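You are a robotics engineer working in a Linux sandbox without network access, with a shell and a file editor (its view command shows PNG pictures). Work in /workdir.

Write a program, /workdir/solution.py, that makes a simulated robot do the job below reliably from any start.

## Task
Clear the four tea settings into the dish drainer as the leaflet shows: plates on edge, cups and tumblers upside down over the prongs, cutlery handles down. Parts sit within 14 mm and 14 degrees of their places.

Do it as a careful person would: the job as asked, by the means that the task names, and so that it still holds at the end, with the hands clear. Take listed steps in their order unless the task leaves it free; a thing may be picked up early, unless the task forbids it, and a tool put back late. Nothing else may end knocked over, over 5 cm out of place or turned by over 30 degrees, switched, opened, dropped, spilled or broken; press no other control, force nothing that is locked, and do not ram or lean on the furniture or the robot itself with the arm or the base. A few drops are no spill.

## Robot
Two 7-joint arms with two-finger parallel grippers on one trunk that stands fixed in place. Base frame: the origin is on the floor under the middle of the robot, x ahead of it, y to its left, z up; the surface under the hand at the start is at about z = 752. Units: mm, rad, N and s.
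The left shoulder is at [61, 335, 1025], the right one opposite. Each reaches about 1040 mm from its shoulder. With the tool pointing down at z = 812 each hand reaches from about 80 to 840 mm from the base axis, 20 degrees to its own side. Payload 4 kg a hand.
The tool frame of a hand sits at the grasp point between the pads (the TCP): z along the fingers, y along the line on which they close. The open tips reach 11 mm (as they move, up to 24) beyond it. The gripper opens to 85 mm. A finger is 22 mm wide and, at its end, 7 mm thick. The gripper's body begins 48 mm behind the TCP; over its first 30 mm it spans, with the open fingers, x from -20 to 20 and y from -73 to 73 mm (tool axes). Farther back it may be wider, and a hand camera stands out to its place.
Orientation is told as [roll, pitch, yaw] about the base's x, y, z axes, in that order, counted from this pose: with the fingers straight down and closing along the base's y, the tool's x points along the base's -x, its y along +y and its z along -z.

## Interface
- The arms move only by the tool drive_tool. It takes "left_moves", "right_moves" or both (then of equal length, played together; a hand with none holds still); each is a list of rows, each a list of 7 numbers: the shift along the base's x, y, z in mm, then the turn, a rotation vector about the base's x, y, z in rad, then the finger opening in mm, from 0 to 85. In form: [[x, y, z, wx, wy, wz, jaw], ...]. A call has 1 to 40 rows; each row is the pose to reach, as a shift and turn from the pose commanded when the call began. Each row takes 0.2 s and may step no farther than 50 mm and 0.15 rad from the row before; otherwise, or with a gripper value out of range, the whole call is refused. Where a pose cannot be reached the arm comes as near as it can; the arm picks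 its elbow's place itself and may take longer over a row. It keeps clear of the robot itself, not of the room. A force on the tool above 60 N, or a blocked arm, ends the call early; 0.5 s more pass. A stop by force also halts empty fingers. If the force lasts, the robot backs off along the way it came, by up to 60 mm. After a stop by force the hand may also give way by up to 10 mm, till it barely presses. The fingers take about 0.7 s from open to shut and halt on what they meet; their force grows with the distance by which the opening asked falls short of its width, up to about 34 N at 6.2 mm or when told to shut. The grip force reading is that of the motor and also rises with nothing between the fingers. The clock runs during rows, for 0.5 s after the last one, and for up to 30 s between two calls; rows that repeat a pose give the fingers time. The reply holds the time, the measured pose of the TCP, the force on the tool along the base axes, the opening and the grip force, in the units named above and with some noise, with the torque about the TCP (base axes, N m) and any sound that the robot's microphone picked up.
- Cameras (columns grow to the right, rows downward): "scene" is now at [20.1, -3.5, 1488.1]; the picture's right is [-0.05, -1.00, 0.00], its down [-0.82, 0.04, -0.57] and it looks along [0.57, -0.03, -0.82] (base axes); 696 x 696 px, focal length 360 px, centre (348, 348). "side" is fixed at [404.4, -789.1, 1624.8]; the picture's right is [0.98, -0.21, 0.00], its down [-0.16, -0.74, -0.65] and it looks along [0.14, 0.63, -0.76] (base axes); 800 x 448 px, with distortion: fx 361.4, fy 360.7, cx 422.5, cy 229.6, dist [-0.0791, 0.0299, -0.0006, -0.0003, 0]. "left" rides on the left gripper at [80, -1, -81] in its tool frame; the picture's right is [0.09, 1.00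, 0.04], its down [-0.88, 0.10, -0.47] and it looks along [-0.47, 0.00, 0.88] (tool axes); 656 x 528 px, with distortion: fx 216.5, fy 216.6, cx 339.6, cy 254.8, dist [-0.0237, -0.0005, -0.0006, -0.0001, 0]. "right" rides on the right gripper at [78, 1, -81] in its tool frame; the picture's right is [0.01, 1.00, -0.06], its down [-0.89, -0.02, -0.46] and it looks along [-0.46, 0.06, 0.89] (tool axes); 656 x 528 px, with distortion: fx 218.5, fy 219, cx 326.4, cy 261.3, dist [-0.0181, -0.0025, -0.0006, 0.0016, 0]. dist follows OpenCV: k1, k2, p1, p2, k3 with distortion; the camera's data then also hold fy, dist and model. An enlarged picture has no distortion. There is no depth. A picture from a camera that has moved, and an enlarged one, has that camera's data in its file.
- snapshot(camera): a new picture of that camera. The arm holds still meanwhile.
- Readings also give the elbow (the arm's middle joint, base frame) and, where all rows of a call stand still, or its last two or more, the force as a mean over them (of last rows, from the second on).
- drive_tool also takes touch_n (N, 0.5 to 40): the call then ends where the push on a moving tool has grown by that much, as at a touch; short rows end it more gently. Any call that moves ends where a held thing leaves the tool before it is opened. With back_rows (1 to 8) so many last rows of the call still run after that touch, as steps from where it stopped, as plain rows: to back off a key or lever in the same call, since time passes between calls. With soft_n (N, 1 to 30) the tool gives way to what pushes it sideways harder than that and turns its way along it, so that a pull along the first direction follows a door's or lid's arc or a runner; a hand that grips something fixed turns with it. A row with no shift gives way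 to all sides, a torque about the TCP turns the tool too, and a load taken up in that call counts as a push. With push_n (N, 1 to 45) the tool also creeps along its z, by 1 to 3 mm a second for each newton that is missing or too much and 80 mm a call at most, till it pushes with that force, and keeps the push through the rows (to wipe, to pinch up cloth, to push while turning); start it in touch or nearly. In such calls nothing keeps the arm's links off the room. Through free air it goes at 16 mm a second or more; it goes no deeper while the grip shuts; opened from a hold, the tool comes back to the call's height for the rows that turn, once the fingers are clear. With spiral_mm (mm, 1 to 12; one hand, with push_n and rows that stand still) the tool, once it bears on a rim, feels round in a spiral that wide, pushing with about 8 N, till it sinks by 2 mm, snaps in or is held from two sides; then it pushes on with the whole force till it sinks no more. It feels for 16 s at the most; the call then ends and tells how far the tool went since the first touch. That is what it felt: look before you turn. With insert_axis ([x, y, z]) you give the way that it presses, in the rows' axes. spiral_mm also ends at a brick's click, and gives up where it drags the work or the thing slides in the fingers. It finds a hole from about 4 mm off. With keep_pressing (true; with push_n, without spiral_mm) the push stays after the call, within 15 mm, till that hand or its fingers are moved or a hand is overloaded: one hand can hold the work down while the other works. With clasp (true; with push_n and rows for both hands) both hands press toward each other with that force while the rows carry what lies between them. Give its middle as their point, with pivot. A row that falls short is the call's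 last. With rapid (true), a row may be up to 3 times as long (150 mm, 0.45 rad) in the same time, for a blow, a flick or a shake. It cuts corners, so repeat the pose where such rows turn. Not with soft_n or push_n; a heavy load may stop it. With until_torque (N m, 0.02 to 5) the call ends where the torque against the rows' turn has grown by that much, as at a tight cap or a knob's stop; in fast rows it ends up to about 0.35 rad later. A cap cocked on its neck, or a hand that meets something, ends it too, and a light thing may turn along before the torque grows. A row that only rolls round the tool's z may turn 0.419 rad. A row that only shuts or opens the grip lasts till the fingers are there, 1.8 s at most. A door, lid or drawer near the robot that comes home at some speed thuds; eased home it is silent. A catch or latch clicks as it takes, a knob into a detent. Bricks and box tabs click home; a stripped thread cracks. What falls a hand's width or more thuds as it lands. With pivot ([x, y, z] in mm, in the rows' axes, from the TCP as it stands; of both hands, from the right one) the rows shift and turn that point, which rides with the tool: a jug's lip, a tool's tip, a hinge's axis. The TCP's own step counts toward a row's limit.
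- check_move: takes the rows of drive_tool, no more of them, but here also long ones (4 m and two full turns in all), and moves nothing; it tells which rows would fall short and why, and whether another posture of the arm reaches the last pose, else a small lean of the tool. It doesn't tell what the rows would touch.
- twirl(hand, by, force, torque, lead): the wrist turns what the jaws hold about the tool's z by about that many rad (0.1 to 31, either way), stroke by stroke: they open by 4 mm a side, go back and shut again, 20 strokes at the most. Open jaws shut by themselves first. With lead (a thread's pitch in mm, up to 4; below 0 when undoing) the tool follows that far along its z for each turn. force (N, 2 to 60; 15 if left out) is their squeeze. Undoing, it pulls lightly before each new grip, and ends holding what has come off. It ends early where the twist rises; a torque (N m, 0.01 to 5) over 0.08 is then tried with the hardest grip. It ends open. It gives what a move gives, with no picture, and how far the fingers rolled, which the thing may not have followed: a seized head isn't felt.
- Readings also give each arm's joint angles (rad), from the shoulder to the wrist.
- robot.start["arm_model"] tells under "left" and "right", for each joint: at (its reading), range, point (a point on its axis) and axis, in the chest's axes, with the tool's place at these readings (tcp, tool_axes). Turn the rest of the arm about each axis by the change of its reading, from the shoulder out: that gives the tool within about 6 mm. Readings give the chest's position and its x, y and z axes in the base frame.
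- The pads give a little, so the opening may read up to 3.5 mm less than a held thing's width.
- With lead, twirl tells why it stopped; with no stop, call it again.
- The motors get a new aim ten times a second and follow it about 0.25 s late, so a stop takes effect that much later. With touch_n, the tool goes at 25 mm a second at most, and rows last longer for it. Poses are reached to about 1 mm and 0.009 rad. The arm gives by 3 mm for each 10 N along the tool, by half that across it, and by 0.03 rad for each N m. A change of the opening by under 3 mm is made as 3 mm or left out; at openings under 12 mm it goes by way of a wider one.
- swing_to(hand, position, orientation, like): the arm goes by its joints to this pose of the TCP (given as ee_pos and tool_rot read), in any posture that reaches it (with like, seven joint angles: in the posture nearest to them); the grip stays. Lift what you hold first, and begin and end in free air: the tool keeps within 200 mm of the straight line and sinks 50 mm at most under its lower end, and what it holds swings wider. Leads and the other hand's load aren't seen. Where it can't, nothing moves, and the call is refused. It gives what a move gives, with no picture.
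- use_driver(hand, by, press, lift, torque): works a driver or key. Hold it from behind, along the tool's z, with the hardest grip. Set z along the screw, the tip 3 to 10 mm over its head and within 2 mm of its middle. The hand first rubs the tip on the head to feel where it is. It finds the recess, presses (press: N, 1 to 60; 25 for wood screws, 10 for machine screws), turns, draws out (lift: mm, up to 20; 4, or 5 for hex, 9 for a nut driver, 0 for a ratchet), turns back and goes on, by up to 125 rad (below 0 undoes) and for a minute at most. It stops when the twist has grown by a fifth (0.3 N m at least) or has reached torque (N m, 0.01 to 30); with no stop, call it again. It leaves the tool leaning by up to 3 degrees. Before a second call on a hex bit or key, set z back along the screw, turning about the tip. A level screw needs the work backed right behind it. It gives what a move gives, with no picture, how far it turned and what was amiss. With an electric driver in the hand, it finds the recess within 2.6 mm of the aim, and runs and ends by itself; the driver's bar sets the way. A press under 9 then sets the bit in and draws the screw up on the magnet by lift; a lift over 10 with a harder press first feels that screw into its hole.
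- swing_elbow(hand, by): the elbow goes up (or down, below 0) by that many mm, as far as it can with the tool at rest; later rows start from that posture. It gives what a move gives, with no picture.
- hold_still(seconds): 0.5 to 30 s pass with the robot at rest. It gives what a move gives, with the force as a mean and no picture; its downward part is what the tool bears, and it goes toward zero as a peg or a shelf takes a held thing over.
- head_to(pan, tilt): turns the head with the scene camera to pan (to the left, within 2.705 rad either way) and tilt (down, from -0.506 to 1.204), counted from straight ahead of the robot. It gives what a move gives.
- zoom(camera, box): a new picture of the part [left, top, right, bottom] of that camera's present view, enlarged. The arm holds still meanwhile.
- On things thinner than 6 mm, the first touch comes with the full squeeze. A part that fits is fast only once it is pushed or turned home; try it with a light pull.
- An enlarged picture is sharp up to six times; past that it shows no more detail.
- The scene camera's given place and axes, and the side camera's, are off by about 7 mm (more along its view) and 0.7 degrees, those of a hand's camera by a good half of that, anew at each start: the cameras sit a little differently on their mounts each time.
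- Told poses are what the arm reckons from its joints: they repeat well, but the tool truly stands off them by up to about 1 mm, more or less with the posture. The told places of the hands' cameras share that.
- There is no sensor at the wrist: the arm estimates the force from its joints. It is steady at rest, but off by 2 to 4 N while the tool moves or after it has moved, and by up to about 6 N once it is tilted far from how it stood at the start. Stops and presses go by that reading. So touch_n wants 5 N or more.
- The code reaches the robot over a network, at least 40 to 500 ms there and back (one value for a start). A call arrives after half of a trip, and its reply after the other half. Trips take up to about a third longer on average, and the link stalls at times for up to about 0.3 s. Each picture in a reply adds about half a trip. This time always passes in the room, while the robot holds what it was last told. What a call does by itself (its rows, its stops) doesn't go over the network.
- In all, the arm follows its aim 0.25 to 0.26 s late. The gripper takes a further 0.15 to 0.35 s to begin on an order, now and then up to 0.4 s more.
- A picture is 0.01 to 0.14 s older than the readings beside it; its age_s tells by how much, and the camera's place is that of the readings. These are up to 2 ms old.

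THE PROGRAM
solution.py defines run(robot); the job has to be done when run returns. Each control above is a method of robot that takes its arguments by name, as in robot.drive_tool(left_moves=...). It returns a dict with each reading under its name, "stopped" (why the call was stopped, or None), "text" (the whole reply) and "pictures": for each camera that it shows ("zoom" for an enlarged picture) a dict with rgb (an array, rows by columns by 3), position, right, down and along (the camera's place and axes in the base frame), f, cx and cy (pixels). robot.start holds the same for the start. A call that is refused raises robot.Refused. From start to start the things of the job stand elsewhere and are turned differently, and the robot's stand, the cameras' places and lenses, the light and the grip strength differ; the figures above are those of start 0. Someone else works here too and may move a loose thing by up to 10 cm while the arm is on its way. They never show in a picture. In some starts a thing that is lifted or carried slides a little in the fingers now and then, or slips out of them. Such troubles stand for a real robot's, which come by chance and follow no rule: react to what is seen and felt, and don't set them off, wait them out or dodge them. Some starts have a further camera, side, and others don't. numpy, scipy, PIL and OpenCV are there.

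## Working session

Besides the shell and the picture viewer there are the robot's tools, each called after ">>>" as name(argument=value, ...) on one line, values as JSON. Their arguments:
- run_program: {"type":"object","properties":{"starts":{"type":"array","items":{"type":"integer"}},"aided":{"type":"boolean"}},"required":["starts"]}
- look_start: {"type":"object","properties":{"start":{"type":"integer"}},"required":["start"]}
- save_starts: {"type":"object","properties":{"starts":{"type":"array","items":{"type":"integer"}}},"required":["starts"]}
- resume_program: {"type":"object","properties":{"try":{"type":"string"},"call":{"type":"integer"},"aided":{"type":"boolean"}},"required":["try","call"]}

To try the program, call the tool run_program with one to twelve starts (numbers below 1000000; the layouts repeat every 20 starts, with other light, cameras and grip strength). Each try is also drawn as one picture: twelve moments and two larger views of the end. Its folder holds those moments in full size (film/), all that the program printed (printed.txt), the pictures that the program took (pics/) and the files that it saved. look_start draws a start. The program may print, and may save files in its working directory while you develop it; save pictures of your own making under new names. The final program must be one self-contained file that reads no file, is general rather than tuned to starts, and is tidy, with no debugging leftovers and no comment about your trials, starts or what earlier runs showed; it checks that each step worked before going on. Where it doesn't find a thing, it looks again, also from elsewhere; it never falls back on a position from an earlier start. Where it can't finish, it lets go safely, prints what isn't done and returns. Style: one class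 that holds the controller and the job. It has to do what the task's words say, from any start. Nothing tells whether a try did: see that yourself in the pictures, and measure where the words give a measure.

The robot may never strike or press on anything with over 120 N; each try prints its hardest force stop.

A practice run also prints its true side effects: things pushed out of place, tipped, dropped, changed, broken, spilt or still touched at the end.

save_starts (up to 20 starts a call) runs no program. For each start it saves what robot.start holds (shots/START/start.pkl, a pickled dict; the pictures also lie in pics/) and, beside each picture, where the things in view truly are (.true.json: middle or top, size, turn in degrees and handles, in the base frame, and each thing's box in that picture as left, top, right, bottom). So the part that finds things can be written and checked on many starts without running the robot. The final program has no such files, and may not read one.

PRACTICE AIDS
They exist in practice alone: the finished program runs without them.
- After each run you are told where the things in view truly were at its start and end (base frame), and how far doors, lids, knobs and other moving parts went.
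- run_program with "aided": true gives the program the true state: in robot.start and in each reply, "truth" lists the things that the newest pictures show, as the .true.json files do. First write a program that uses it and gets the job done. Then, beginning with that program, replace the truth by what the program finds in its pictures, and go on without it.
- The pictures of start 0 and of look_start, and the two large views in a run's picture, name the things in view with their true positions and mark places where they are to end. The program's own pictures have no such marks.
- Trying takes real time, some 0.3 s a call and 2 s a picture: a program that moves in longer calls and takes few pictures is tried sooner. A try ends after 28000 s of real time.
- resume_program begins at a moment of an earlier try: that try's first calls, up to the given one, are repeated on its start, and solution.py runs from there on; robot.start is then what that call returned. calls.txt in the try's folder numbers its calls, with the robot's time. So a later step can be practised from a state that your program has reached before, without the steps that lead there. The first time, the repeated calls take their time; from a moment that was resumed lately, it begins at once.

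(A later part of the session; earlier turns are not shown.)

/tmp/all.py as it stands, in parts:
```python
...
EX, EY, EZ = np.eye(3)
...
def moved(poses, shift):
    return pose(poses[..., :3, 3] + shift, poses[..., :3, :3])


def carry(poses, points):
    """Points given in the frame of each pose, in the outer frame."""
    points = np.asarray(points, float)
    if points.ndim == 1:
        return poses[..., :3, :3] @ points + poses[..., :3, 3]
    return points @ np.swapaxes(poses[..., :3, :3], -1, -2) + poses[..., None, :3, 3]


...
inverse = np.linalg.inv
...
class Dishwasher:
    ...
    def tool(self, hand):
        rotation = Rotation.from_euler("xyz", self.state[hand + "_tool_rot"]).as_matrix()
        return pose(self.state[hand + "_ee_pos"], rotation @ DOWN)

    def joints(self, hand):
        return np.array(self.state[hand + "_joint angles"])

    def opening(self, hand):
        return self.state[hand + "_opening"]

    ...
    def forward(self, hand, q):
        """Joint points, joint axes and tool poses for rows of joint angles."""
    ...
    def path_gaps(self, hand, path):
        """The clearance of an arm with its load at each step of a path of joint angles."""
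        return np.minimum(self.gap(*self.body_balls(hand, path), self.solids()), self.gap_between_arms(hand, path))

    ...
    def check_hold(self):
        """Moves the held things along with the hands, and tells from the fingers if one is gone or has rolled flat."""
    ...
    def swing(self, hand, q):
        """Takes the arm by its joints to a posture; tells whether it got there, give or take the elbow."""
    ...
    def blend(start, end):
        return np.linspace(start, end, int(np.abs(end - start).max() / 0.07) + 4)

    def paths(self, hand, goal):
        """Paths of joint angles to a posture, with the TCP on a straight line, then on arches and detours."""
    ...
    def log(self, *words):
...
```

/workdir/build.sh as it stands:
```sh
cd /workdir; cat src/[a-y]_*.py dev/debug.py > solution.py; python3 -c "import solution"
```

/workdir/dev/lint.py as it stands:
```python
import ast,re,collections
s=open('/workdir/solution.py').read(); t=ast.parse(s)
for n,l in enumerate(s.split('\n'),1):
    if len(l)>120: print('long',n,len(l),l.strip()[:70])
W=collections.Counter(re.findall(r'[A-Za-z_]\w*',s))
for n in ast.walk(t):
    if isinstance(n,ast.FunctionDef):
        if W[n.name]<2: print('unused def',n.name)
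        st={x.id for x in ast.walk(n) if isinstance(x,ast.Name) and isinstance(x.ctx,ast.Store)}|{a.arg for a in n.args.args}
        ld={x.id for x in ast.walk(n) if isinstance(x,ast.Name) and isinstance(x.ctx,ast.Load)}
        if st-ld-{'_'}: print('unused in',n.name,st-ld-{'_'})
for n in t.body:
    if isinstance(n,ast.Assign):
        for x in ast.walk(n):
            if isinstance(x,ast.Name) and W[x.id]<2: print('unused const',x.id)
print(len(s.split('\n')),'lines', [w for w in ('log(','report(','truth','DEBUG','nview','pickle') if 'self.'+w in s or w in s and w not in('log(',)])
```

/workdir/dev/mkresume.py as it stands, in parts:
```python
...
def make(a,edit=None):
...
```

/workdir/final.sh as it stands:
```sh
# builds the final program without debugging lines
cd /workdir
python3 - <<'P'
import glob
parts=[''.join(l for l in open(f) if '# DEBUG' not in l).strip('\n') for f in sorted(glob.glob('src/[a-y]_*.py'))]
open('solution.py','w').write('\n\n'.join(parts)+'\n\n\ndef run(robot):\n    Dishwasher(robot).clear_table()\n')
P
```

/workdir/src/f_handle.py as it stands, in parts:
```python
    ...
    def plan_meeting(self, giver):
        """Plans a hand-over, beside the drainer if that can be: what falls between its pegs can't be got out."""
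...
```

```bash
cd /workdir && cat src/g_place.py; cat dev/r56.py; cat dev/mkresume.py
```

```text
    # --------------------------------------------------------------------- placing

    def plan_place(self, hand):
        thing = self.held[hand]
        return self.choose(hand, *self.placing_ways(hand, thing, thing.grip, thing.width, least=-1.0))

    def way_in(self, kind, goal, height):
        """The poses by which a thing goes from this height down into its place."""
        above, right = moved(goal, height * EZ), self.rack[:3, 0]
        if kind in VESSELS:
            return np.array([above, goal])
        if kind == "plate":
            return moved(above, np.array([-3 * right, -3 * right - 24 * EZ, -32 * EZ, (2 - height) * EZ]))
        # Cutlery ends leaning on the hole's rim already, so that it does not topple and roll when let go.
        end = self.scale * CUTLERY[kind][0]
        rim = pose((end[0] + self.scale * (HOLE_TOP - HOLE_FLOOR)) * EX)
        leaning = rim @ pose(self.scale * PLAY_IN_HOLE[kind] * EZ, turn(EY, -LEAN_IN_HOLE[kind])) @ inverse(rim)
        over_hole = carry(above, (end[0], 0, -OFFSET_IN_HOLE)) - carry(above @ leaning, end)
        return np.array([moved(above @ leaning, over_hole), goal @ leaning])

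    def set_down(self, hand, *way, doubt=6.0):
        """Lowers the held thing through poses, creeps on till it rests, and takes the push off it."""
        if self.descend(hand, *way[:-1], moved(way[-1], doubt * EZ)):
            self.drive(hand, moved(way[-1], -(doubt + 2) * EZ), stride=1, touch_n=6)
        self.log("touched", self.tool(hand)[2, 3] - way[-1][2, 3], self.state[hand + "_force"])  # DEBUG
        self.drive(hand, moved(self.tool(hand), 0.5 * EZ))

    def place(self, hand, plan):
        """Lowers the held thing into its place, lets go and looks how it sits."""
        thing = self.held[hand]
        kind, goal = thing.kind, plan.way[2] @ thing.grip
        self.log("place", hand, self.free_place(hand, kind), "cost %.1f" % plan.cost, "z", plan.way[2][:3, 2], plan.q)  # DEBUG
        self.travel(plan)
        self.drive(hand, plan.way[1], stride=25)
        try:
            self.check_grip(hand, hand)
            self.check_drainer(hand)
            way = self.way_in(kind, goal, plan.way[1][2, 3] - plan.way[2][2, 3]) @ inverse(thing.grip)
            self.drive(hand, way[0])
            self.set_down(hand, *way[1:])
            self.log("seated at %.1f" % (thing.pose[2, 3] - goal[2, 3]), self.state[hand + "_force"])  # DEBUG
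            if thing.pose[2, 3] - goal[2, 3] > 14:
                thing.last = self.middle(thing)
                self.drive(hand, way[0], stride=25)
                raise RuntimeError(f"a {kind} did not go down into its place")
        except RuntimeError:
            self.drive(hand, moved(self.aim[hand], 70 * EZ), stride=25)
            raise
        thing.place = self.free_place(hand, kind)
        self.let_go(hand)
        if kind in ROUND:
            thing.pose = goal
        self.check_seat(hand, thing)

    def let_go(self, hand):
        self.held[hand] = None
        self.grip(hand, self.opening(hand) + 9)
        self.drive(hand, self.aim[hand] @ pose((0, 0, -35)), stride=18)
        self.drive(hand, moved(self.aim[hand], 45 * EZ))

    def is_seated(self, thing, place, lenience, roll_trust=ROLL_TRUST):
        goal = self.places(thing.kind)[place, 0]
        shift = self.middle(thing) - carry(goal, self.scale * middle_of(thing.kind))
        twist = difference(self.nearest_twin(thing.kind, goal, thing.pose), thing.pose)[3:]
        length(shift) < 40 and self.log("SEAT", thing.kind, place, shift @ self.rack[:3, :3], twist @ self.rack[:3, :3] / DEG)  # DEBUG
        trust = (1, 1, roll_trust if thing.kind in CUTLERY else 1)
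        return max(length(shift) / SEATED_MM, length(twist * trust) / SEATED_RAD) < lenience

    def loose_poses(self, kind, goal):
        """Rough poses that a thing may have taken in its place."""
        if kind in CUTLERY:
            tries = product([0], (-6, 0, 6), (-9, -3, 3), np.arange(0, 360, 20) * DEG, *[np.arange(-3, 4) / 10] * 2)
            tries = np.array(list(tries))
            return goal @ nudged(pose(rotation=turn(EX, tries[:, 3])), tries * [1, 1, 1, 0, 1, 1])
        centre = pose(self.scale * middle_of(kind))
        play = (-14, -7, 0, 7, 14)
        shifts = ([0], [0], play) if kind == "plate" else (play, play, [0])
        tries = np.array(list(product(*shifts, *[np.arange(-4, 5) * 0.08] * 2, [0])))
        return goal @ centre @ nudged(np.eye(4), tries) @ inverse(centre)

    def check_seat(self, hand, thing, lenience=1.0):
        """Measures how a thing sits in its place, from more sides if in doubt; one that sits badly is to do again."""
        views, expected = [], thing.pose
        loose = self.loose_poses(thing.kind, self.places(thing.kind)[thing.place, 0])
        for sight, roll_trust in zip(((0.0, 0.2), *SIGHTS[1:]), (1, 1, ROLL_TRUST)):
            views.append(self.look_from_above(hand, self.middle(thing) + 20 * EZ, 240, 100, sight))
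            views += self.look_at(thing, "scene")
            thing.pose = expected
            freedom = self.freedom(thing.kind, thing.pose, (3, 3, 1), (0.04, 0.04, 0.1 * (thing.kind in CUTLERY)))
            seen = self.refit(views, thing, freedom, loose) > FOUND
            if seen and self.is_seated(thing, thing.place, lenience, roll_trust):
                return
        thing.place, thing.last = None, self.middle(thing)
        if not seen:
            self.forget(thing)
        raise RuntimeError(f"a {thing.kind} does not sit in its place")

    def plan_rest(self, hand, picker):
        """Plans to set the held thing on a free spot of the table near the picker, as level as the grip allows."""
        thing, solids = self.held[hand], self.solids()
        spots = carry(self.rack, list(product(range(-440, 441, 20), range(-100, 161, 20), [0])))
        room = self.gap(spots[:, None] + 15 * EZ, 0, solids[1:])
        fitness = (np.minimum(room, 85 if thing.kind in VESSELS else 105) / 5
                   - length(spots - self.arm[picker].points[0], axis=1) / 200)
        chosen = []
        for k in np.argsort(-fitness):
            if room[k] > 30 and len(chosen) < 8 and all(length(spots[k] - spots[j]) > 70 for j in chosen):
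                chosen.append(k)
        hinge, balls = thing.grip[0 if thing.kind == "plate" else 1, :3], self.load_balls(thing)
        ways, costs = [], []
        flips = (0, 180, 90, 270) if thing.kind in CUTLERY else (0, 180) if thing.kind in VESSELS else (0,)
        for flip, tilt, spin in product(flips, range(-90, 91, 10), range(0, 360, 30)):
            rotation = turn(EZ, spin * DEG) @ turn(EX, flip * DEG) @ turn(hinge, tilt * DEG)
            tool = pose(rotation=rotation) @ inverse(thing.grip)
            points = carry(tool, balls[:, :3])
            tools = moved(tool, spots[chosen] - np.r_[points.mean(0)[:2], (points[:, 2] - balls[:, 3]).min()])
            ways += list(moved(tools[:, None], np.outer((90, 8, -9), EZ)))
            costs += list(abs(tilt) / (1 if thing.kind in VESSELS else 4) + 2 * flips.index(flip) - fitness[chosen])
        tools = np.array(ways)[:, 1]
        free = self.hand_gap(hand, tools, thing.width + 9, solids) > 12
        if thing.kind == "plate":
            free &= tools[:, 2, 2] < -0.7
        return self.choose(hand, ways, np.where(free, costs, np.inf))

    def put_down(self, hand, picker=None):
        """Sets the held thing on the table, to be taken afresh by a hand that can pass it on or place it."""
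        thing = self.held[hand]
        picker = picker or (OTHER[hand] if thing.kind in VESSELS else hand)
        plan = required(self.plan_rest(hand, picker), f"there is no room to put a {thing.kind} down")
        self.log("put down", hand, thing.kind, carry(inverse(self.rack), plan.way[2][:3, 3]), (plan.way[2] @ thing.grip)[2, :3])  # DEBUG
        self.travel(plan)
        self.drive(hand, plan.way[1], stride=25)
        self.set_down(hand, plan.way[2], doubt=12)
        self.forget(thing)
        self.held[hand], thing.picker = None, picker
        if thing.kind == "plate":
            # Its far side rests on the table now; the near side comes down on the opened fingers.
            self.grip(hand, 20)
            back = self.aim[hand] @ pose((0, 0, -20))
            self.descend(hand, moved(back, (self.table + 36 - back[2, 3]) * EZ))
        self.let_go(hand)

    def empty(self, hand):
        """Makes sure that the hand holds nothing, and lets its next move open it."""
        if self.held[hand]:
            self.put_down(hand)
        self.jaw[hand] = 85.0

    # --------------------------------------------------------------------- the job

    def holder(self, thing):
        return next((hand for hand in HANDS if self.held[hand] is thing), None)

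    def is_covered(self, plate):
        return plate.kind == "plate" and any(
            length(self.middle(thing) - self.middle(plate)) < 80 and self.middle(thing)[2] > self.table + 11
            for thing in self.things if thing.kind in CUTLERY and self.is_waiting(thing))

    def picking_cost(self, thing, *without):
        plans = [self.plan_pick(hand, thing, *without) for hand in HANDS]
        return min((plan.cost for plan in plans if plan), default=np.inf)

    def clear_way(self, thing):
        """If crockery hems a thing in, sets aside the piece that is most in the way."""
        near = [other for other in self.things if other.kind in ROUND and other is not thing and other.pose is not None
                and length(self.middle(other) - self.middle(thing)) < 150]
        if self.picking_cost(thing) < np.inf or self.picking_cost(thing, *near) == np.inf:
            return
        movable = [other for other in near if not self.is_covered(other) and self.picking_cost(other) < np.inf]
        costs = [min(self.picking_cost(thing, other), 30) + 3 * (other.kind == "plate") + 5 * (other.place is not None)
                 + length(self.middle(other) - self.middle(thing)) / 50 for other in movable]
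        self.log("in the way", [other.kind for other in movable], np.array(costs))  # DEBUG
        if movable:
            neighbour = movable[np.argmin(costs)]
            hand = self.pick(neighbour)
            self.put_down(hand, hand)
            raise RuntimeError(f"a {neighbour.kind} had to be set aside to get at a {thing.kind}")

    def stow(self, thing):
        """Takes a thing to its place, by way of the other hand if need be."""
        if self.is_covered(thing):
            raise RuntimeError("cutlery still lies on a plate")
        for place in self.free_places(thing.kind):
            if not self.holder(thing) and self.is_seated(thing, place, 0.8):
                thing.place = place
                return
        if thing.tries > 2 and not self.holder(thing):
            self.clear_way(thing)
        hand = self.holder(thing) or self.pick(thing)
        plan = self.plan_place(hand)
        if not plan:
            hand = self.hand_over(hand)
            plan = self.plan_place(hand)
        if not plan:
            self.put_down(hand)
            raise RuntimeError(f"the {hand} hand does not reach the place for a {thing.kind}")
        self.place(hand, plan)

    def attempt(self, action, *arguments):
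        """Does an action and tells whether it worked."""
        try:
            action(*arguments)
        except (RuntimeError, self.robot.Refused) as trouble:
            print("Trouble:", trouble)
            self.log("TROUBLE", trouble); self.trouble(trouble)  # DEBUG
            return False
        return True

    def next_thing(self, kinds):
        """What to see to next: a held thing, a lost one, one that lies in the drainer, then the others in turn."""
        def rank(thing):
            if self.holder(thing) or thing.pose is None:
                return (-2 if self.holder(thing) else -1,)
            x, y, _ = thing.pose[:3, 3]
            return not self.is_in_drainer(thing), thing.tries // 3, KINDS.index(thing.kind), y < 0, x

        return min((thing for thing in self.things if thing.place is None and thing.tries < TRIES
                    and (thing.kind in kinds or thing.pose is None)), key=rank, default=None)

    def stow_all(self, kinds):
        """Stows all things of these kinds; one that keeps failing in the hand is put down and taken afresh."""
        failures = 0
        while thing := self.next_thing(kinds):
            self.log("=====", thing.kind, thing.tries)  # DEBUG
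            self.variety = np.clip(thing.tries / 2 - 0.5, 0, 2.5)
            worked = self.attempt(self.search if thing.pose is None else self.stow, thing)
            thing.tries += not worked
            failures = failures + 1 if self.holder(thing) else 0
            if failures > 2 or (failures and thing.tries >= TRIES):
                self.attempt(self.put_down, self.holder(thing))

    def inspect(self, kinds, lenience):
        """Looks again at the stowed things of these kinds; those that have left their places are to do again."""
        hand = "right" if kinds[-1] in VESSELS else "left"
        stowed = [thing for thing in self.things if thing.kind in kinds and thing.place is not None]
        self.log("===== inspect")  # DEBUG
        self.attempt(self.park, OTHER[hand])
        for thing in sorted(stowed, key=lambda thing: (thing.kind, thing.place)):
            self.attempt(self.check_seat, hand, thing, lenience)

    def clear_table(self):
        """Takes the leaflet's steps in turn, and at last sees to cutlery that was shaken and to all that is left."""
        if any(self.attempt(self.take_bearings) for _ in range(3)):
            for kinds in LEAFLET_STEPS:
                self.stow_all(kinds)
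                self.inspect(kinds, 1.0)
                self.stow_all(kinds)
            self.inspect(LEAFLET_STEPS[0], 1.3)
            for thing in self.things:
                thing.tries = 0
            self.stow_all(KINDS)
        self.finish()

    def finish(self):
        """Empties the hands, takes them clear and tells what is not done."""
        for hand in self.inner_first():
            any(self.attempt(self.empty, hand) for _ in range(3))
            self.attempt(self.park, hand)
        undone = [thing.kind for thing in self.things if thing.place is None]
        print("Not in the drainer: " + ", ".join(undone) if undone else "All four settings are in the drainer.")
from mkresume import *
def ed(d,run): d.limit=1600; d.pre='''
d.inspect=lambda *a:None
t=[t for t in d.things if t.place is None][0]; tool=moved(d.tool('right'),-99*EZ); rest=t.pose
t.width,t.grip=46.7,inverse(tool)@t.pose; d.held['right']=t; d.jaw['right']=0.0
d.log('opening after the lift',d.opening('right')); print('opening after the lift',d.opening('right'))
if 30<d.opening('right')<46.1-1.4:
    d.set_down('right',moved(tool,-18*EZ),doubt=22); t.pose=rest; d.let_go('right')
'''
make('050s56:1297:all',ed)
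# python3 mkresume.py 032s43:247[:all] ... -> dev/res/<clock>.pkl ; prints try and call. The time is that of a '=====' log line (runs>=032), else the state of the next view is used.
from off import *
import re,os
def make(a,edit=None):
    run,t,*more=a.split(':'); run=run.replace('s','_start'); t=float(t)
    C=[(int(re.match(r'\d+',l)[0]),float(l.split()[1]),l.split()[-1]) for l in open(f'/workdir/runs/{run}/calls.txt')]
    k=max(i for i,c in enumerate(C) if c[1]<t+.55); nz=sum(c[2]=='zoom' for c in C[:k+1])
    d,_=load(run,min(nz+1,len(records(run)[0]))); first(d,run)
    if os.path.exists(f'/workdir/runs/{run}/states.pkl'):
        with open(f'/workdir/runs/{run}/states.pkl','rb') as f:
            while True:
                try: S=pickle.load(f)
                except EOFError: break
                if abs(S['clock']-t)<.6: vars(d).update(S)
    for th in d.things:
        th.tries=min(th.tries,1); vars(th).setdefault('flat',False)
        if not more and th.place is None and th.pose is not None and not d.is_in_drainer(th) and th.last is None and not d.holder(th): th.tries=99
    if edit: edit(d,run)
    S={k:x for k,x in vars(d).items() if k not in('robot','log','state','aim','jaw','seen')}
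    pickle.dump(S,open('res/%.0f.pkl'%C[k][1],'wb')); print(run,C[k],[(th.kind,th.pose is None) for th in d.things if th.place is None and th.tries<99][:4])
if __name__=='__main__':
    for a in sys.argv[1:]: make(a)
```

```bash
cd /workdir && cat dev/debug.py; ls runs | tail -5; cut -c1-420 runs/051*/log.txt | head -20; sed -n 875,884p runs/050_start56/calls.txt; python3 dev/t56.py 2>/dev/null | grep -i tumbler | cut -c1-220
```

```text
    def log(self, *words):
        if not hasattr(self, "logfile"):
            self.logfile = open("log.txt", "w"); np.set_printoptions(precision=1, suppress=True, linewidth=200)
        print("%4.0f" % self.state["clock"], *words, file=self.logfile, flush=True)
        if str(words[0]).startswith("====="):
            import pickle
            with open("states.pkl", "ab") as f:
                pickle.dump({k: x for k, x in vars(self).items() if k not in ("robot", "logfile", "state", "seen", "first_survey", "lens", "take_bearings", "inspect", "clear_table")} | {"clock": self.state["clock"]}, f)

    def true_pose(self, kind, near):
        best = None
        for t in getattr(self, "seen", []):
            if kind in t["name"]:
                d = length(np.array(t["centre"]) - near)
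                if d < 60 and (best is None or d < best[0]): best = (d, t)

    def report(self, what, thing, score, *more):
        c = carry(thing.pose, self.scale * (middle_of(thing.kind) + [10.2 * (thing.kind == "cup"), 0, 1.1 * (thing.kind == "plate")]))
        t = self.true_pose(thing.kind, c)
        tilt = np.arccos(np.clip(thing.pose[2, 2], -1, 1)) / DEG
        yaw = np.arctan2(thing.pose[1, 0], thing.pose[0, 0]) / DEG
        self.log("  v%d" % getattr(self, "nview", 0), what, thing.kind, "%.2f" % score, c.round(), "y%.0f t%.0f" % (yaw, tilt),
                 *(("| err", c - t["centre"], "y%.0f t%s" % (t["yaw"], t.get("tilt", 0)), {k: v for k, v in t.items() if k not in ("name", "centre", "size", "yaw", "tilt", "box", "foot_top_z", "handles")} or "", unit(np.array(t["centre"]) - t["handles"][0]) / DEG - thing.pose[:3, 0] / DEG if thing.kind in CUTLERY and "handles" in t else "") if t else ()), *more)

    def keep_view(self, camera, picture):
        import pickle
        self.nview = getattr(self, "nview", 0) + 1
        with open("views.pkl", "ab") as f:
            pickle.dump(dict(n=self.nview, camera=camera, picture={k: v for k, v in picture.items() if k != "rgb"}, truth=self.seen,
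                             state={k: v for k, v in self.state.items() if k not in ("pictures", "truth", "text", "arm_model")},
                             things=self.things, held=self.held, rack=self.rack, scale=self.scale, table=self.table, grey=self.grey,
                             err=self.camera_error, furniture=self.furniture, mount=self.mount), f)

    def trouble(self, trouble):
        if self.state["clock"] > getattr(self, "limit", 3300): raise ValueError("practice time is up")


_print = print
def print(*a, **k):
    if not a or str(a[0]) != "Trouble:": _print(*a, **k)


def run(robot):
    import traceback
    if robot.start["clock"] > 1:
        import pickle, glob
        d = Dishwasher.__new__(Dishwasher)
        vars(d).update(pickle.load(open(min(glob.glob("/workdir/dev/res/*.pkl"), key=lambda p: abs(float(p.split("/")[-1][:-4]) - robot.start["clock"])), "rb")))
        d.robot, d.state = robot, dict(robot.start)
        d.aim = {h: d.tool(h) for h in HANDS}; d.jaw = {h: 0.0 if d.held[h] else min(85.0, max(0.0, d.opening(h))) for h in HANDS}
        d.take_bearings = lambda: None; d.nview = 0
        if any(t.tries == 99 for t in d.things): d.inspect = lambda *a: None; d.limit = d.state["clock"] + 450
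    else:
        d = Dishwasher(robot)
    try:
    except Exception:
        d.log(traceback.format_exc()); print(traceback.format_exc()[-600:])
050_start58
050_start59
050_start73
050_start75
051_start56
1310 opening after the lift 46.1
1310 ===== tumbler 0
1310 meet cost 6.0 [285. -59. 230.] [-1.2  1.4 -1.2  1.2 -0.3  1.6 -2.8] [ 0.1  1.2 -0.9  1.5 -1.7  0.7 -1.6]
1317    short: right stopped (right hand): the held thing left the tool; the commanded pose is now the measured one [-0.1  0.2 -0.4 -0.  -0.   0. ] [-1.1  1.1 -0.9  1.2 -0.2  1.5 -2.4] ['clock: 1317.4', 'heard: thud', 'stopped (right hand): the held thing left the tool; the commanded pose is now the measured one']
1320 TROUBLE a tumbler slipped out of the right hand
1320 ===== tumbler 1
1331 SEARCH tumbler 8 [0.]
1337 SEARCH tumbler 9 [3.9 4.8 5.2]
1337 SEARCH tumbler 9 [0.]
1337 SEARCH tumbler 9 [0.]
1337 SEARCH tumbler 9 [0.]
1337 SEARCH tumbler 9 [0.]
1337 SEARCH tumbler 9 [0.]
1337 SEARCH tumbler 9 [0.]
1337 SEARCH tumbler 9 [0.]
1337 SEARCH tumbler 9 [0.]
1337 SEARCH tumbler 9 [0.]
1337 SEARCH tumbler 9 [0.]
1337 SEARCH tumbler 9 [0.]
1337 SEARCH tumbler 9 [0.]
875 1309.1 s drive_tool
876 1311.6 s drive_tool
877 1312.6 s drive_tool
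878 1313.8 s drive_tool
879 1321.6 s swing_to
880 1324.2 s hold_still
881 1329.8 s drive_tool
882 1334.9 s drive_tool
883 1335.0 s zoom
884 1335.1 s zoom
030_start101  tumbler right g + 6s at [ 252. -109.  120.] ->    4 mm t88
020_start48   tumbler left  g + 6s at [-383.  -14.  123.] ->   48 mm t88
030_start101  tumbler left  g +13s at [-382.  -95.  123.] ->   74 mm t87
039_start160  tumbler right g + 5s at [434. 231. 137.] ->   85 mm t89
020_start48   tumbler left  g + 6s at [-442.  -99.  138.] ->  103 mm t88
030_start101  tumbler right g +11s at [ 264. -102.  142.] ->   14 mm t87
031_start121  tumbler right g +10s at [374.  84. 185.] ->  186 mm t88
045_start39   tumbler right g +14s at [320. -61. 189.] ->  114 mm t88
029_start68   tumbler right t +14s at [233.   2. 192.] ->  123 mm t88
051_start56   tumbler right T + 0s at [360. -45. 193.] -> LOST
020_start63   tumbler right t +12s at [236. -43. 193.] ->  252 mm t86
050_start56   tumbler right g +12s at [360. -46. 193.] -> LOST
031_start124  tumbler left  g +14s at [-343.   65.  211.] ->  370 mm t88
020_start43   tumbler left  g +14s at [-367.   -9.  222.] -> LOST
030_start101  tumbler right g +13s at [335.  31. 230.] ->  218 mm t88
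050_start75   tumbler left  t + 7s at [293.   7. 249.] ->  109 mm t88
043_start10   tumbler left  g +11s at [-336.   29.  265.] -> LOST
```

```bash
cd /workdir && grep -n -E "SEAT|TROUBLE|=====|seated at|touched" runs/050_start75/log.txt | cut -c1-160 | head -70
```

```text
39: 112 ===== spoon 0
54: 167 touched -1.4320161927671506 [-1.1, 0.2, -2.7]
55: 168 seated at -1.5 [-2.0, -0.6, -1.7]
57: 175 SEAT spoon 3 [-1.9  2.  -0.4] [-1.7 -4.4  4.6]
58: 175 ===== spoon 0
73: 228 touched -0.832998357289739 [-1.2, 0.4, -0.1]
74: 229 seated at -0.5 [-2.4, 0.7, -1.1]
76: 236 SEAT spoon 2 [-2.1  2.2 -0.3] [-1.7 -4.2  2.3]
77: 236 ===== spoon 0
92: 301 touched -1.700871814657262 [1.4, 2.0, 1.9]
93: 302 seated at -1.7 [2.9, 1.1, 1.4]
95: 309 SEAT spoon 0 [ 0.4  8.4 -0.4] [-0.4 -1.7  0.5]
96: 309 ===== spoon 0
111: 370 touched 0.1622171951510154 [1.6, 1.0, 0.4]
112: 371 seated at 0.2 [1.6, 0.8, 0.1]
114: 379 SEAT spoon 1 [-2.1  0.   0.8] [-0.4 -3.4  2.2]
115: 379 ===== fork 0
129: 436 touched -3.9811877779495717 [0.9, 0.4, -0.9]
130: 436 seated at -4.0 [0.9, 0.2, -1.0]
132: 443 SEAT fork 3 [-5.6 -1.9 -2. ] [-0.6 -7.5  5.8]
133: 443 ===== fork 0
147: 505 touched -2.211749511677567 [-0.1, -0.2, -0.7]
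148: 506 seated at -2.2 [-0.1, -0.3, -0.8]
150: 513 SEAT fork 2 [-5.4 -1.8 -1.8] [-1.7 -7.1  6.2]
151: 513 ===== fork 0
164: 573 touched 0.19443690011348735 [0.5, -0.8, 1.6]
165: 574 seated at 0.1 [0.5, -0.5, 1.4]
167: 582 SEAT fork 0 [-6.6  0.1 -1. ] [-1.1 -6.3  7.4]
168: 582 ===== fork 0
182: 647 touched -2.6444100041456977 [0.3, -0.6, 2.3]
183: 648 seated at -2.7 [0.3, -0.5, 2.2]
185: 654 SEAT fork 1 [-7.8  0.3 -3.6] [-0.8 -3.7  8.2]
186: 654 ===== inspect
188: 660 SEAT fork 0 [-7.  -0.3 -2. ] [-2.  -5.9  8.6]
190: 664 SEAT fork 1 [-7.9 -0.1 -3.6] [-1.3 -3.6  9.5]
192: 669 SEAT fork 2 [-5.  -2.2 -2.2] [-3.  -7.6 10.4]
194: 675 SEAT fork 2 [-5.2 -2.4 -1.9] [-3.2 -7.4 10.2]
196: 681 SEAT fork 2 [-5.1 -2.3 -1.8] [-3.  -7.6 10.2]
198: 686 SEAT fork 3 [-5.  -1.7 -1.8] [-0.2 -8.1  6.2]
201: 696 SEAT spoon 0 [-2.6  2.9 -1.6] [ -5.7 -23.7 -82.2]
203: 702 SEAT spoon 0 [-2.6  1.9  1.3] [ -5.6 -21.  -83. ]
204: 702 TROUBLE a spoon does not sit in its place
206: 708 SEAT spoon 1 [-1.9  8.3  0.4] [-3.1 -3.3  9.1]
208: 714 SEAT spoon 2 [-0.3  7.7 -0.7] [-4.4 -6.5  5.4]
210: 718 SEAT spoon 3 [-0.7  7.5 -0.9] [-4.4 -5.5  6.5]
211: 718 ===== spoon 0
212: 718 SEAT spoon 0 [-2.6  1.9  1.3] [ -5.6 -21.  -83. ]
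218: 741 TROUBLE a spoon has rolled flat between the fingers
219: 741 ===== spoon 1
223: 753 TROUBLE a spoon has slid in the fingers
224: 753 ===== spoon 2
229: 774 touched 6.006356003247788 [0.4, 2.2, 0.0]
230: 774 seated at 6.0 [1.3, 1.9, -0.3]
232: 783 SEAT spoon 0 [-0.3  6.4 -2. ] [-12.6  -6.    5.3]
234: 790 SEAT spoon 0 [ 0.1  6.8 -1.6] [-12.   -6.3   7.6]
236: 797 SEAT spoon 0 [-0.1  6.4 -1.4] [-12.4  -5.8   8.1]
237: 797 TROUBLE a spoon does not sit in its place
238: 797 ===== spoon 3
239: 797 SEAT spoon 0 [-0.1  6.4 -1.4] [-12.4  -5.8   8.1]
240: 797 TROUBLE no hand gets at a spoon
241: 797 ===== spoon 4
245: 838 ===== spoon 4
246: 838 SEAT spoon 0 [1.8 3.1 0.7] [-17.5 -10.1   5. ]
248: 847 TROUBLE no hand gets at a spoon
249: 847 ===== spoon 5
255: 905 ===== spoon 5
256: 905 SEAT spoon 0 [1.9 2.8 1. ] [-17.9  -9.7   2.7]
266: 940 touched -1.396308171458486 [1.1, 1.1, 1.7]
267: 941 seated at -1.4 [1.0, 1.2, 1.8]
269: 950 SEAT spoon 0 [ 1.7 -5.5  0.1] [12.1 -9.8 -3.9]
```

```bash
cd /workdir && export OMP_NUM_THREADS=1 OPENBLAS_NUM_THREADS=1 && awk '$1>=1290 && $1<=1325' runs/050_start56/log.txt | cut -c1-300; cat > dev/r56.py <<'P'
from mkresume import *
def ed(d,run): d.limit=1; d.pre='''
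t=[t for t in d.things if t.place is None][0]; tool=moved(d.tool('right'),-99*EZ)
t.width,t.grip=46.7,inverse(tool)@t.pose; d.held['right']=t; d.jaw['right']=0.0; d.check_hold()
m=d.plan_meeting('right'); plan=m.plans['right']
path=[p for p in d.paths('right',plan.q)][0]
d.log('q',d.joints('right'),plan.q)
bl=d.blend(d.joints('right'),plan.q)
d.log('gaps blend',d.path_gaps('right',bl)); d.log('tcp',carry(inverse(d.rack),d.forward('right',bl)[2][:,:3,3]).round())
d.log('tool z',d.forward('right',bl)[2][:,2,2])
for k in list(range(4,len(bl),4))+[len(bl)-1]:
    d.swing('right',bl[k]); d.log(k,carry(inverse(d.rack),d.tool('right')[:3,3]).round(),d.tool('right')[:3,1:3].T.ravel(),d.opening('right'),d.state['right_force'])
raise ValueError('kept hold')
'''
make('050s56:1297:all',ed)
P
sh build.sh; cd dev && python3 -W ignore r56.py
```

```text
1290    short: right stopped in row 10 (right hand): the force on the tool changed by as much as was asked; the commanded pose now lies on the row's line, as far along as the tool got [-0.3  0.5 -8.8  0.   0.  -0. ] [ 0.1  0.8 -0.6  1.5  0.5  1.  -1.6] ['clock: 1290.2', "right joints allow a turn ab
1290 touched 0.7811159671741734 [0.3, -1.8, 1.9]
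1291 seated at 0.8 [0.3, -1.9, 1.6]
1297   v245 FIT tumbler 0.95 [ 524. -108.  802.] y-118 t180 | err [-0.5 -0.3  0.4] y-171 t180   d [ 0.2 -0.1  0.5 -0.1  0.1  0. ] 0 0.82 1.06
1297 SEAT tumbler 2 [0.1 0.2 0.5] [-0.2 -0.1 -0. ]
1297 ===== tumbler 0
1303   v246 refit tumbler 0.95 [ 554. -524.  792.] y0 t0 | err [ 0.1 -0.2  0. ] y-129 t0   d [0.2 0.1 0.  0.  0.  0. ]
1303 pick right mouth cost 0.2 z [ 0.  0. -1.] jaw 67 [-0.5  0.6 -0.2  1.4  0.1  1.1 -1.5]
1306   v247 refit tumbler 0.92 [ 554. -524.  792.] y0 t0 | err [ 0.2 -0.3  0. ] y-129 t0   d [ 0.1 -0.   0.   0.   0.   0. ]
1312 gripped 46.1 want 46.7 [-2.1, -1.6, 0.6]
1314 meet cost 6.0 [285. -59. 230.] [-1.2  1.4 -1.2  1.2 -0.3  1.6 -2.8] [ 0.1  1.2 -0.9  1.5 -1.7  0.7 -1.6]
1322    short: right stopped (right hand): the held thing left the tool; the commanded pose is now the measured one [ 0.2 -0.4 -0.4 -0.   0.  -0. ] [-1.1  1.1 -0.9  1.2 -0.2  1.5 -2.4] ['clock: 1321.6', 'heard: thud', 'stopped (right hand): the held thing left the tool; the commanded pose is now the
1324 TROUBLE a tumbler slipped out of the right hand
1324 ===== tumbler 1
050_start56 (868, 1297.5, 'zoom') [('tumbler', False)]
```

>>> resume_program(try="050_start56", call=878, aided=true)

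```text
start 56: the program ran to its end; ended at 1321 s after 5 calls; force stops 0; side effects: tea glass2 is still touched; picture: runs/052_start56/film.png
truly, at the start (base frame, mm): dish drainer middle [555.0, -59.0, 801.0], turned -88.0 degrees; blue cake plate middle [448.0, 239.0, 763.0], turned -76.0 degrees; cake fork middle [443.0, 258.0, 775.0], turned 14.0 degrees; coffee spoon middle [452.0, 219.0, 773.0], turned 10.0 degrees; blue cup middle [724.0, -539.0, 780.0], turned 50.0 degrees; yellow tumbler middle [569.0, 417.0, 792.0], turned 71.0 degrees; blue cake plate middle [645.0, 281.0, 763.0], turned -90.0 degrees; cake fork middle [640.0, 301.0, 775.0], turned 9.0 degrees; coffee spoon middle [647.0, 258.0, 773.0], turned -180.0 degrees; blue cup middle [492.0, 364.0, 780.0], turned -135.0 degrees; yellow tumbler middle [722.0, 435.0, 792.0], turned 53.0 degrees; blue cake plate middle [460.0, -397.0, 763.0], turned -105.0 degrees; cake fork middle [466.0, -378.0, 775.0], turned -15.0 degrees; coffee spoon middle [455.0, -417.0, 773.0], turned -19.0 degrees; blue cup middle [406.0, -546.0, 780.0], turned -108.0 degrees; yellow tumbler middle [554.0, -524.0, 792.0], turned -129.0 degrees
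truly, at the end (base frame, mm): dish drainer middle [555.0, -59.0, 801.0], turned -88.0 degrees; blue cake plate middle [601.0, 116.0, 842.0], turned 2.0 degrees; cake fork middle [490.0, -7.0, 829.0], turned 94.0 degrees; coffee spoon middle [445.0, -14.0, 822.0], turned 89.0 degrees; blue cup middle [461.0, -209.0, 791.0], turned -89.0 degrees; yellow tumbler middle [589.0, -106.0, 802.0], turned 71.0 degrees; blue cake plate middle [602.0, 69.0, 842.0], turned 53.0 degrees; cake fork middle [489.0, 37.0, 829.0], turned 86.0 degrees; coffee spoon middle [443.0, 30.0, 822.0], turned 94.0 degrees; blue cup middle [660.0, -203.0, 791.0], turned -86.0 degrees; yellow tumbler middle [524.0, -107.0, 802.0], turned -171.0 degrees; blue cake plate middle [605.0, 22.0, 842.0], turned -4.0 degrees; cake fork middle [485.0, 124.0, 829.0], turned 90.0 degrees; coffee spoon middle [440.0, 117.0, 822.0], turned 94.0 degrees; blue cup middle [593.0, -205.0, 791.0], turned -88.0 degrees; yellow tumbler middle [507.0, -383.0, 984.0], turned 180.0 degrees
Traceback (most recent call last):
  File "solution.py", line 2015, in run
    ~~~~^^^^^^^^^^^^^^^^^^^^^^^
  File "<string>", line 12, in <module>
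ValueError: kept hold
```

```bash
cd /workdir && cut -c1-300 runs/052_start56/log.txt; cat runs/052_start56/calls.txt | tail -7
```

```text
1310 q [-0.6  0.7 -0.4  1.4  0.2  1.2 -1.6] [-1.2  1.4 -1.2  1.2 -0.3  1.6 -2.8]
1310 gaps blend [ 85.9  70.7  57.9  47.7  40.2  35.3  33.1  33.6  36.6  42.3  50.3  60.6  70.5  79.8  90.5 104.9 113.5 113.5 113.5 113.5]
1310 tcp [[464. -19. 175.]
 [451. -23. 159.]
 [438. -27. 146.]
 [424. -31. 135.]
 [411. -35. 126.]
 [398. -39. 120.]
 [386. -42. 115.]
 [374. -45. 114.]
 [363. -47. 114.]
 [353. -49. 117.]
 [345. -50. 121.]
 [338. -51. 128.]
 [333. -52. 136.]
 [329. -52. 147.]
 [328. -53. 158.]
 [329. -54. 171.]
 [333. -55. 185.]
 [339. -56. 200.]
 [347. -58. 215.]
 [357. -61. 230.]]
1310 tool z [-1.  -1.  -1.  -1.  -0.9 -0.9 -0.9 -0.8 -0.8 -0.7 -0.7 -0.6 -0.6 -0.5 -0.4 -0.3 -0.2 -0.2 -0.1  0. ]
1315 4 [411. -36. 125.] [-0.8  0.5  0.2 -0.1  0.3 -0.9] 46.1 [0.0, -0.3, 0.5]
1317 8 [363. -47. 114.] [-0.6  0.6  0.5 -0.1  0.6 -0.8] 46.1 [2.4, 0.4, -1.3]
1318 12 [333. -52. 136.] [-0.4  0.5  0.8 -0.1  0.8 -0.6] 46.1 [2.0, -0.7, -2.8]
1320 16 [333. -55. 186.] [-0.1  0.2  1.  -0.1  1.  -0.2] 46.1 [1.1, 0.6, -3.2]
1321 19 [358. -61. 230.] [ 0. -0.  1.  0.  1.  0.] 46.1 [2.7, 0.6, -3.6]
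1321 Traceback (most recent call last):
  File "solution.py", line 2015, in run
    ~~~~^^^^^^^^^^^^^^^^^^^^^^^
  File "<string>", line 12, in <module>
ValueError: kept hold

877 1312.6 s drive_tool
878 1309.6 s drive_tool
879 1315.3 s swing_to
880 1316.7 s swing_to
881 1318.2 s swing_to
882 1319.6 s swing_to
883 1320.9 s swing_to
```

```bash
cd /workdir && ls runs/052_start56/film runs/051_start56/film
```

```text
runs/051_start56/film:
00_0s.png
01_55s.png
02_107s.png
03_155s.png
04_244s.png
05_378s.png
06_592s.png
07_773s.png
08_953s.png
09_1116s.png
10_1377s.png
11_1649s.png

runs/052_start56/film:
00_1308s.png
01_1308s.png
02_1308s.png
03_1308s.png
04_1308s.png
05_1308s.png
06_1321s.png
07_1321s.png
08_1321s.png
09_1321s.png
10_1321s.png
11_1321s.png
```

View /workdir/runs/052_start56/film.png

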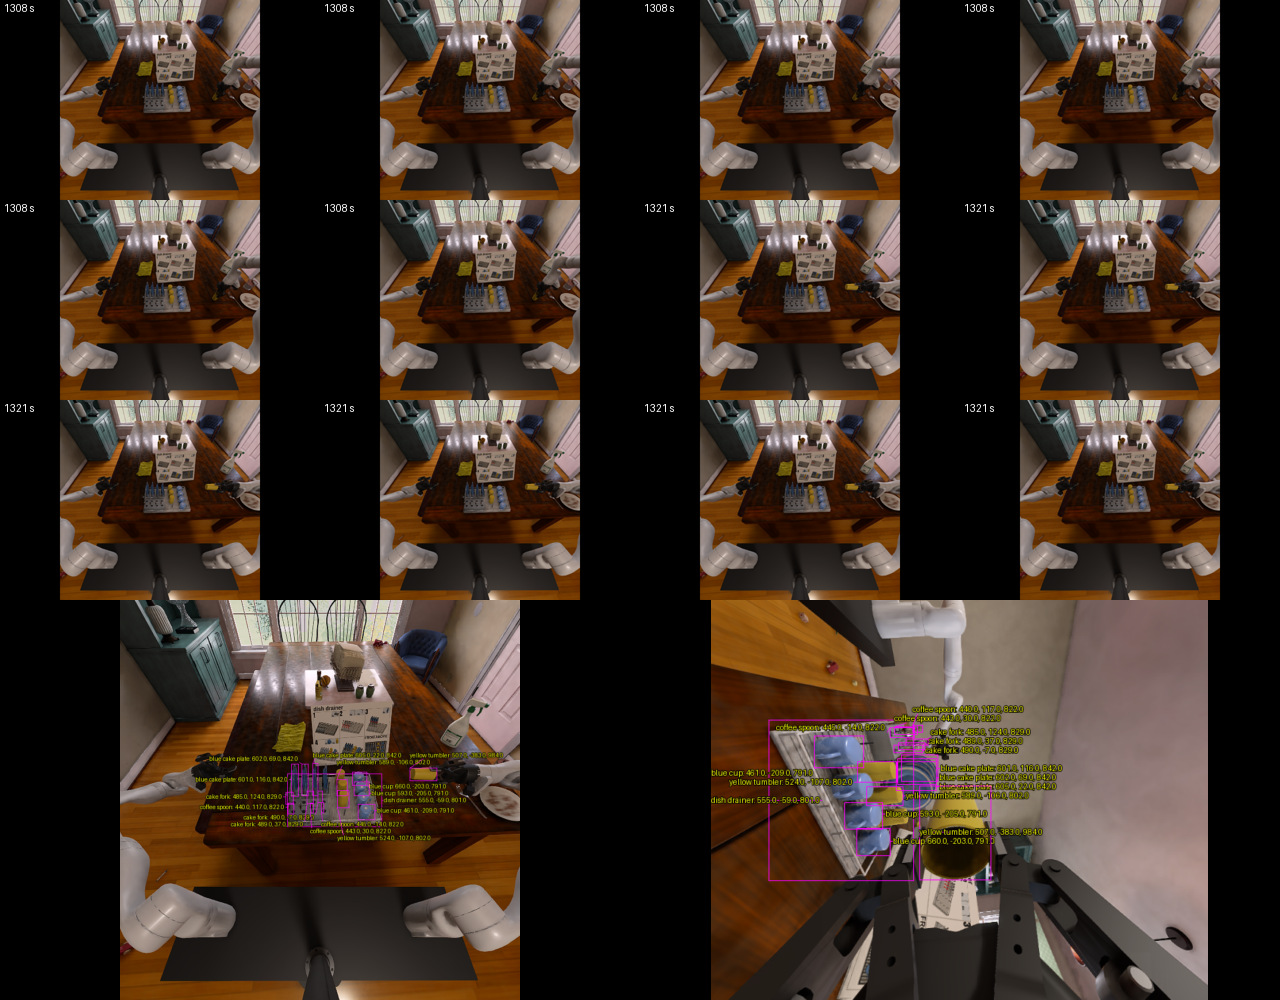

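```bash
cd /workdir && sh final.sh && python3 dev/lint.py && cp solution.py sol_053.py && grep -n -E "open\(|pickle|truth|DEBUG|self\.log" solution.py; df -h /workdir | tail -1; free -m
```

```text
unused def __init__
1938 lines []
/dev/vda        252G   23G   59G  29% /
               total        used        free      shared  buff/cache   available
Mem:            3984         444        3366          13         469        3540
Swap:              0           0           0
```

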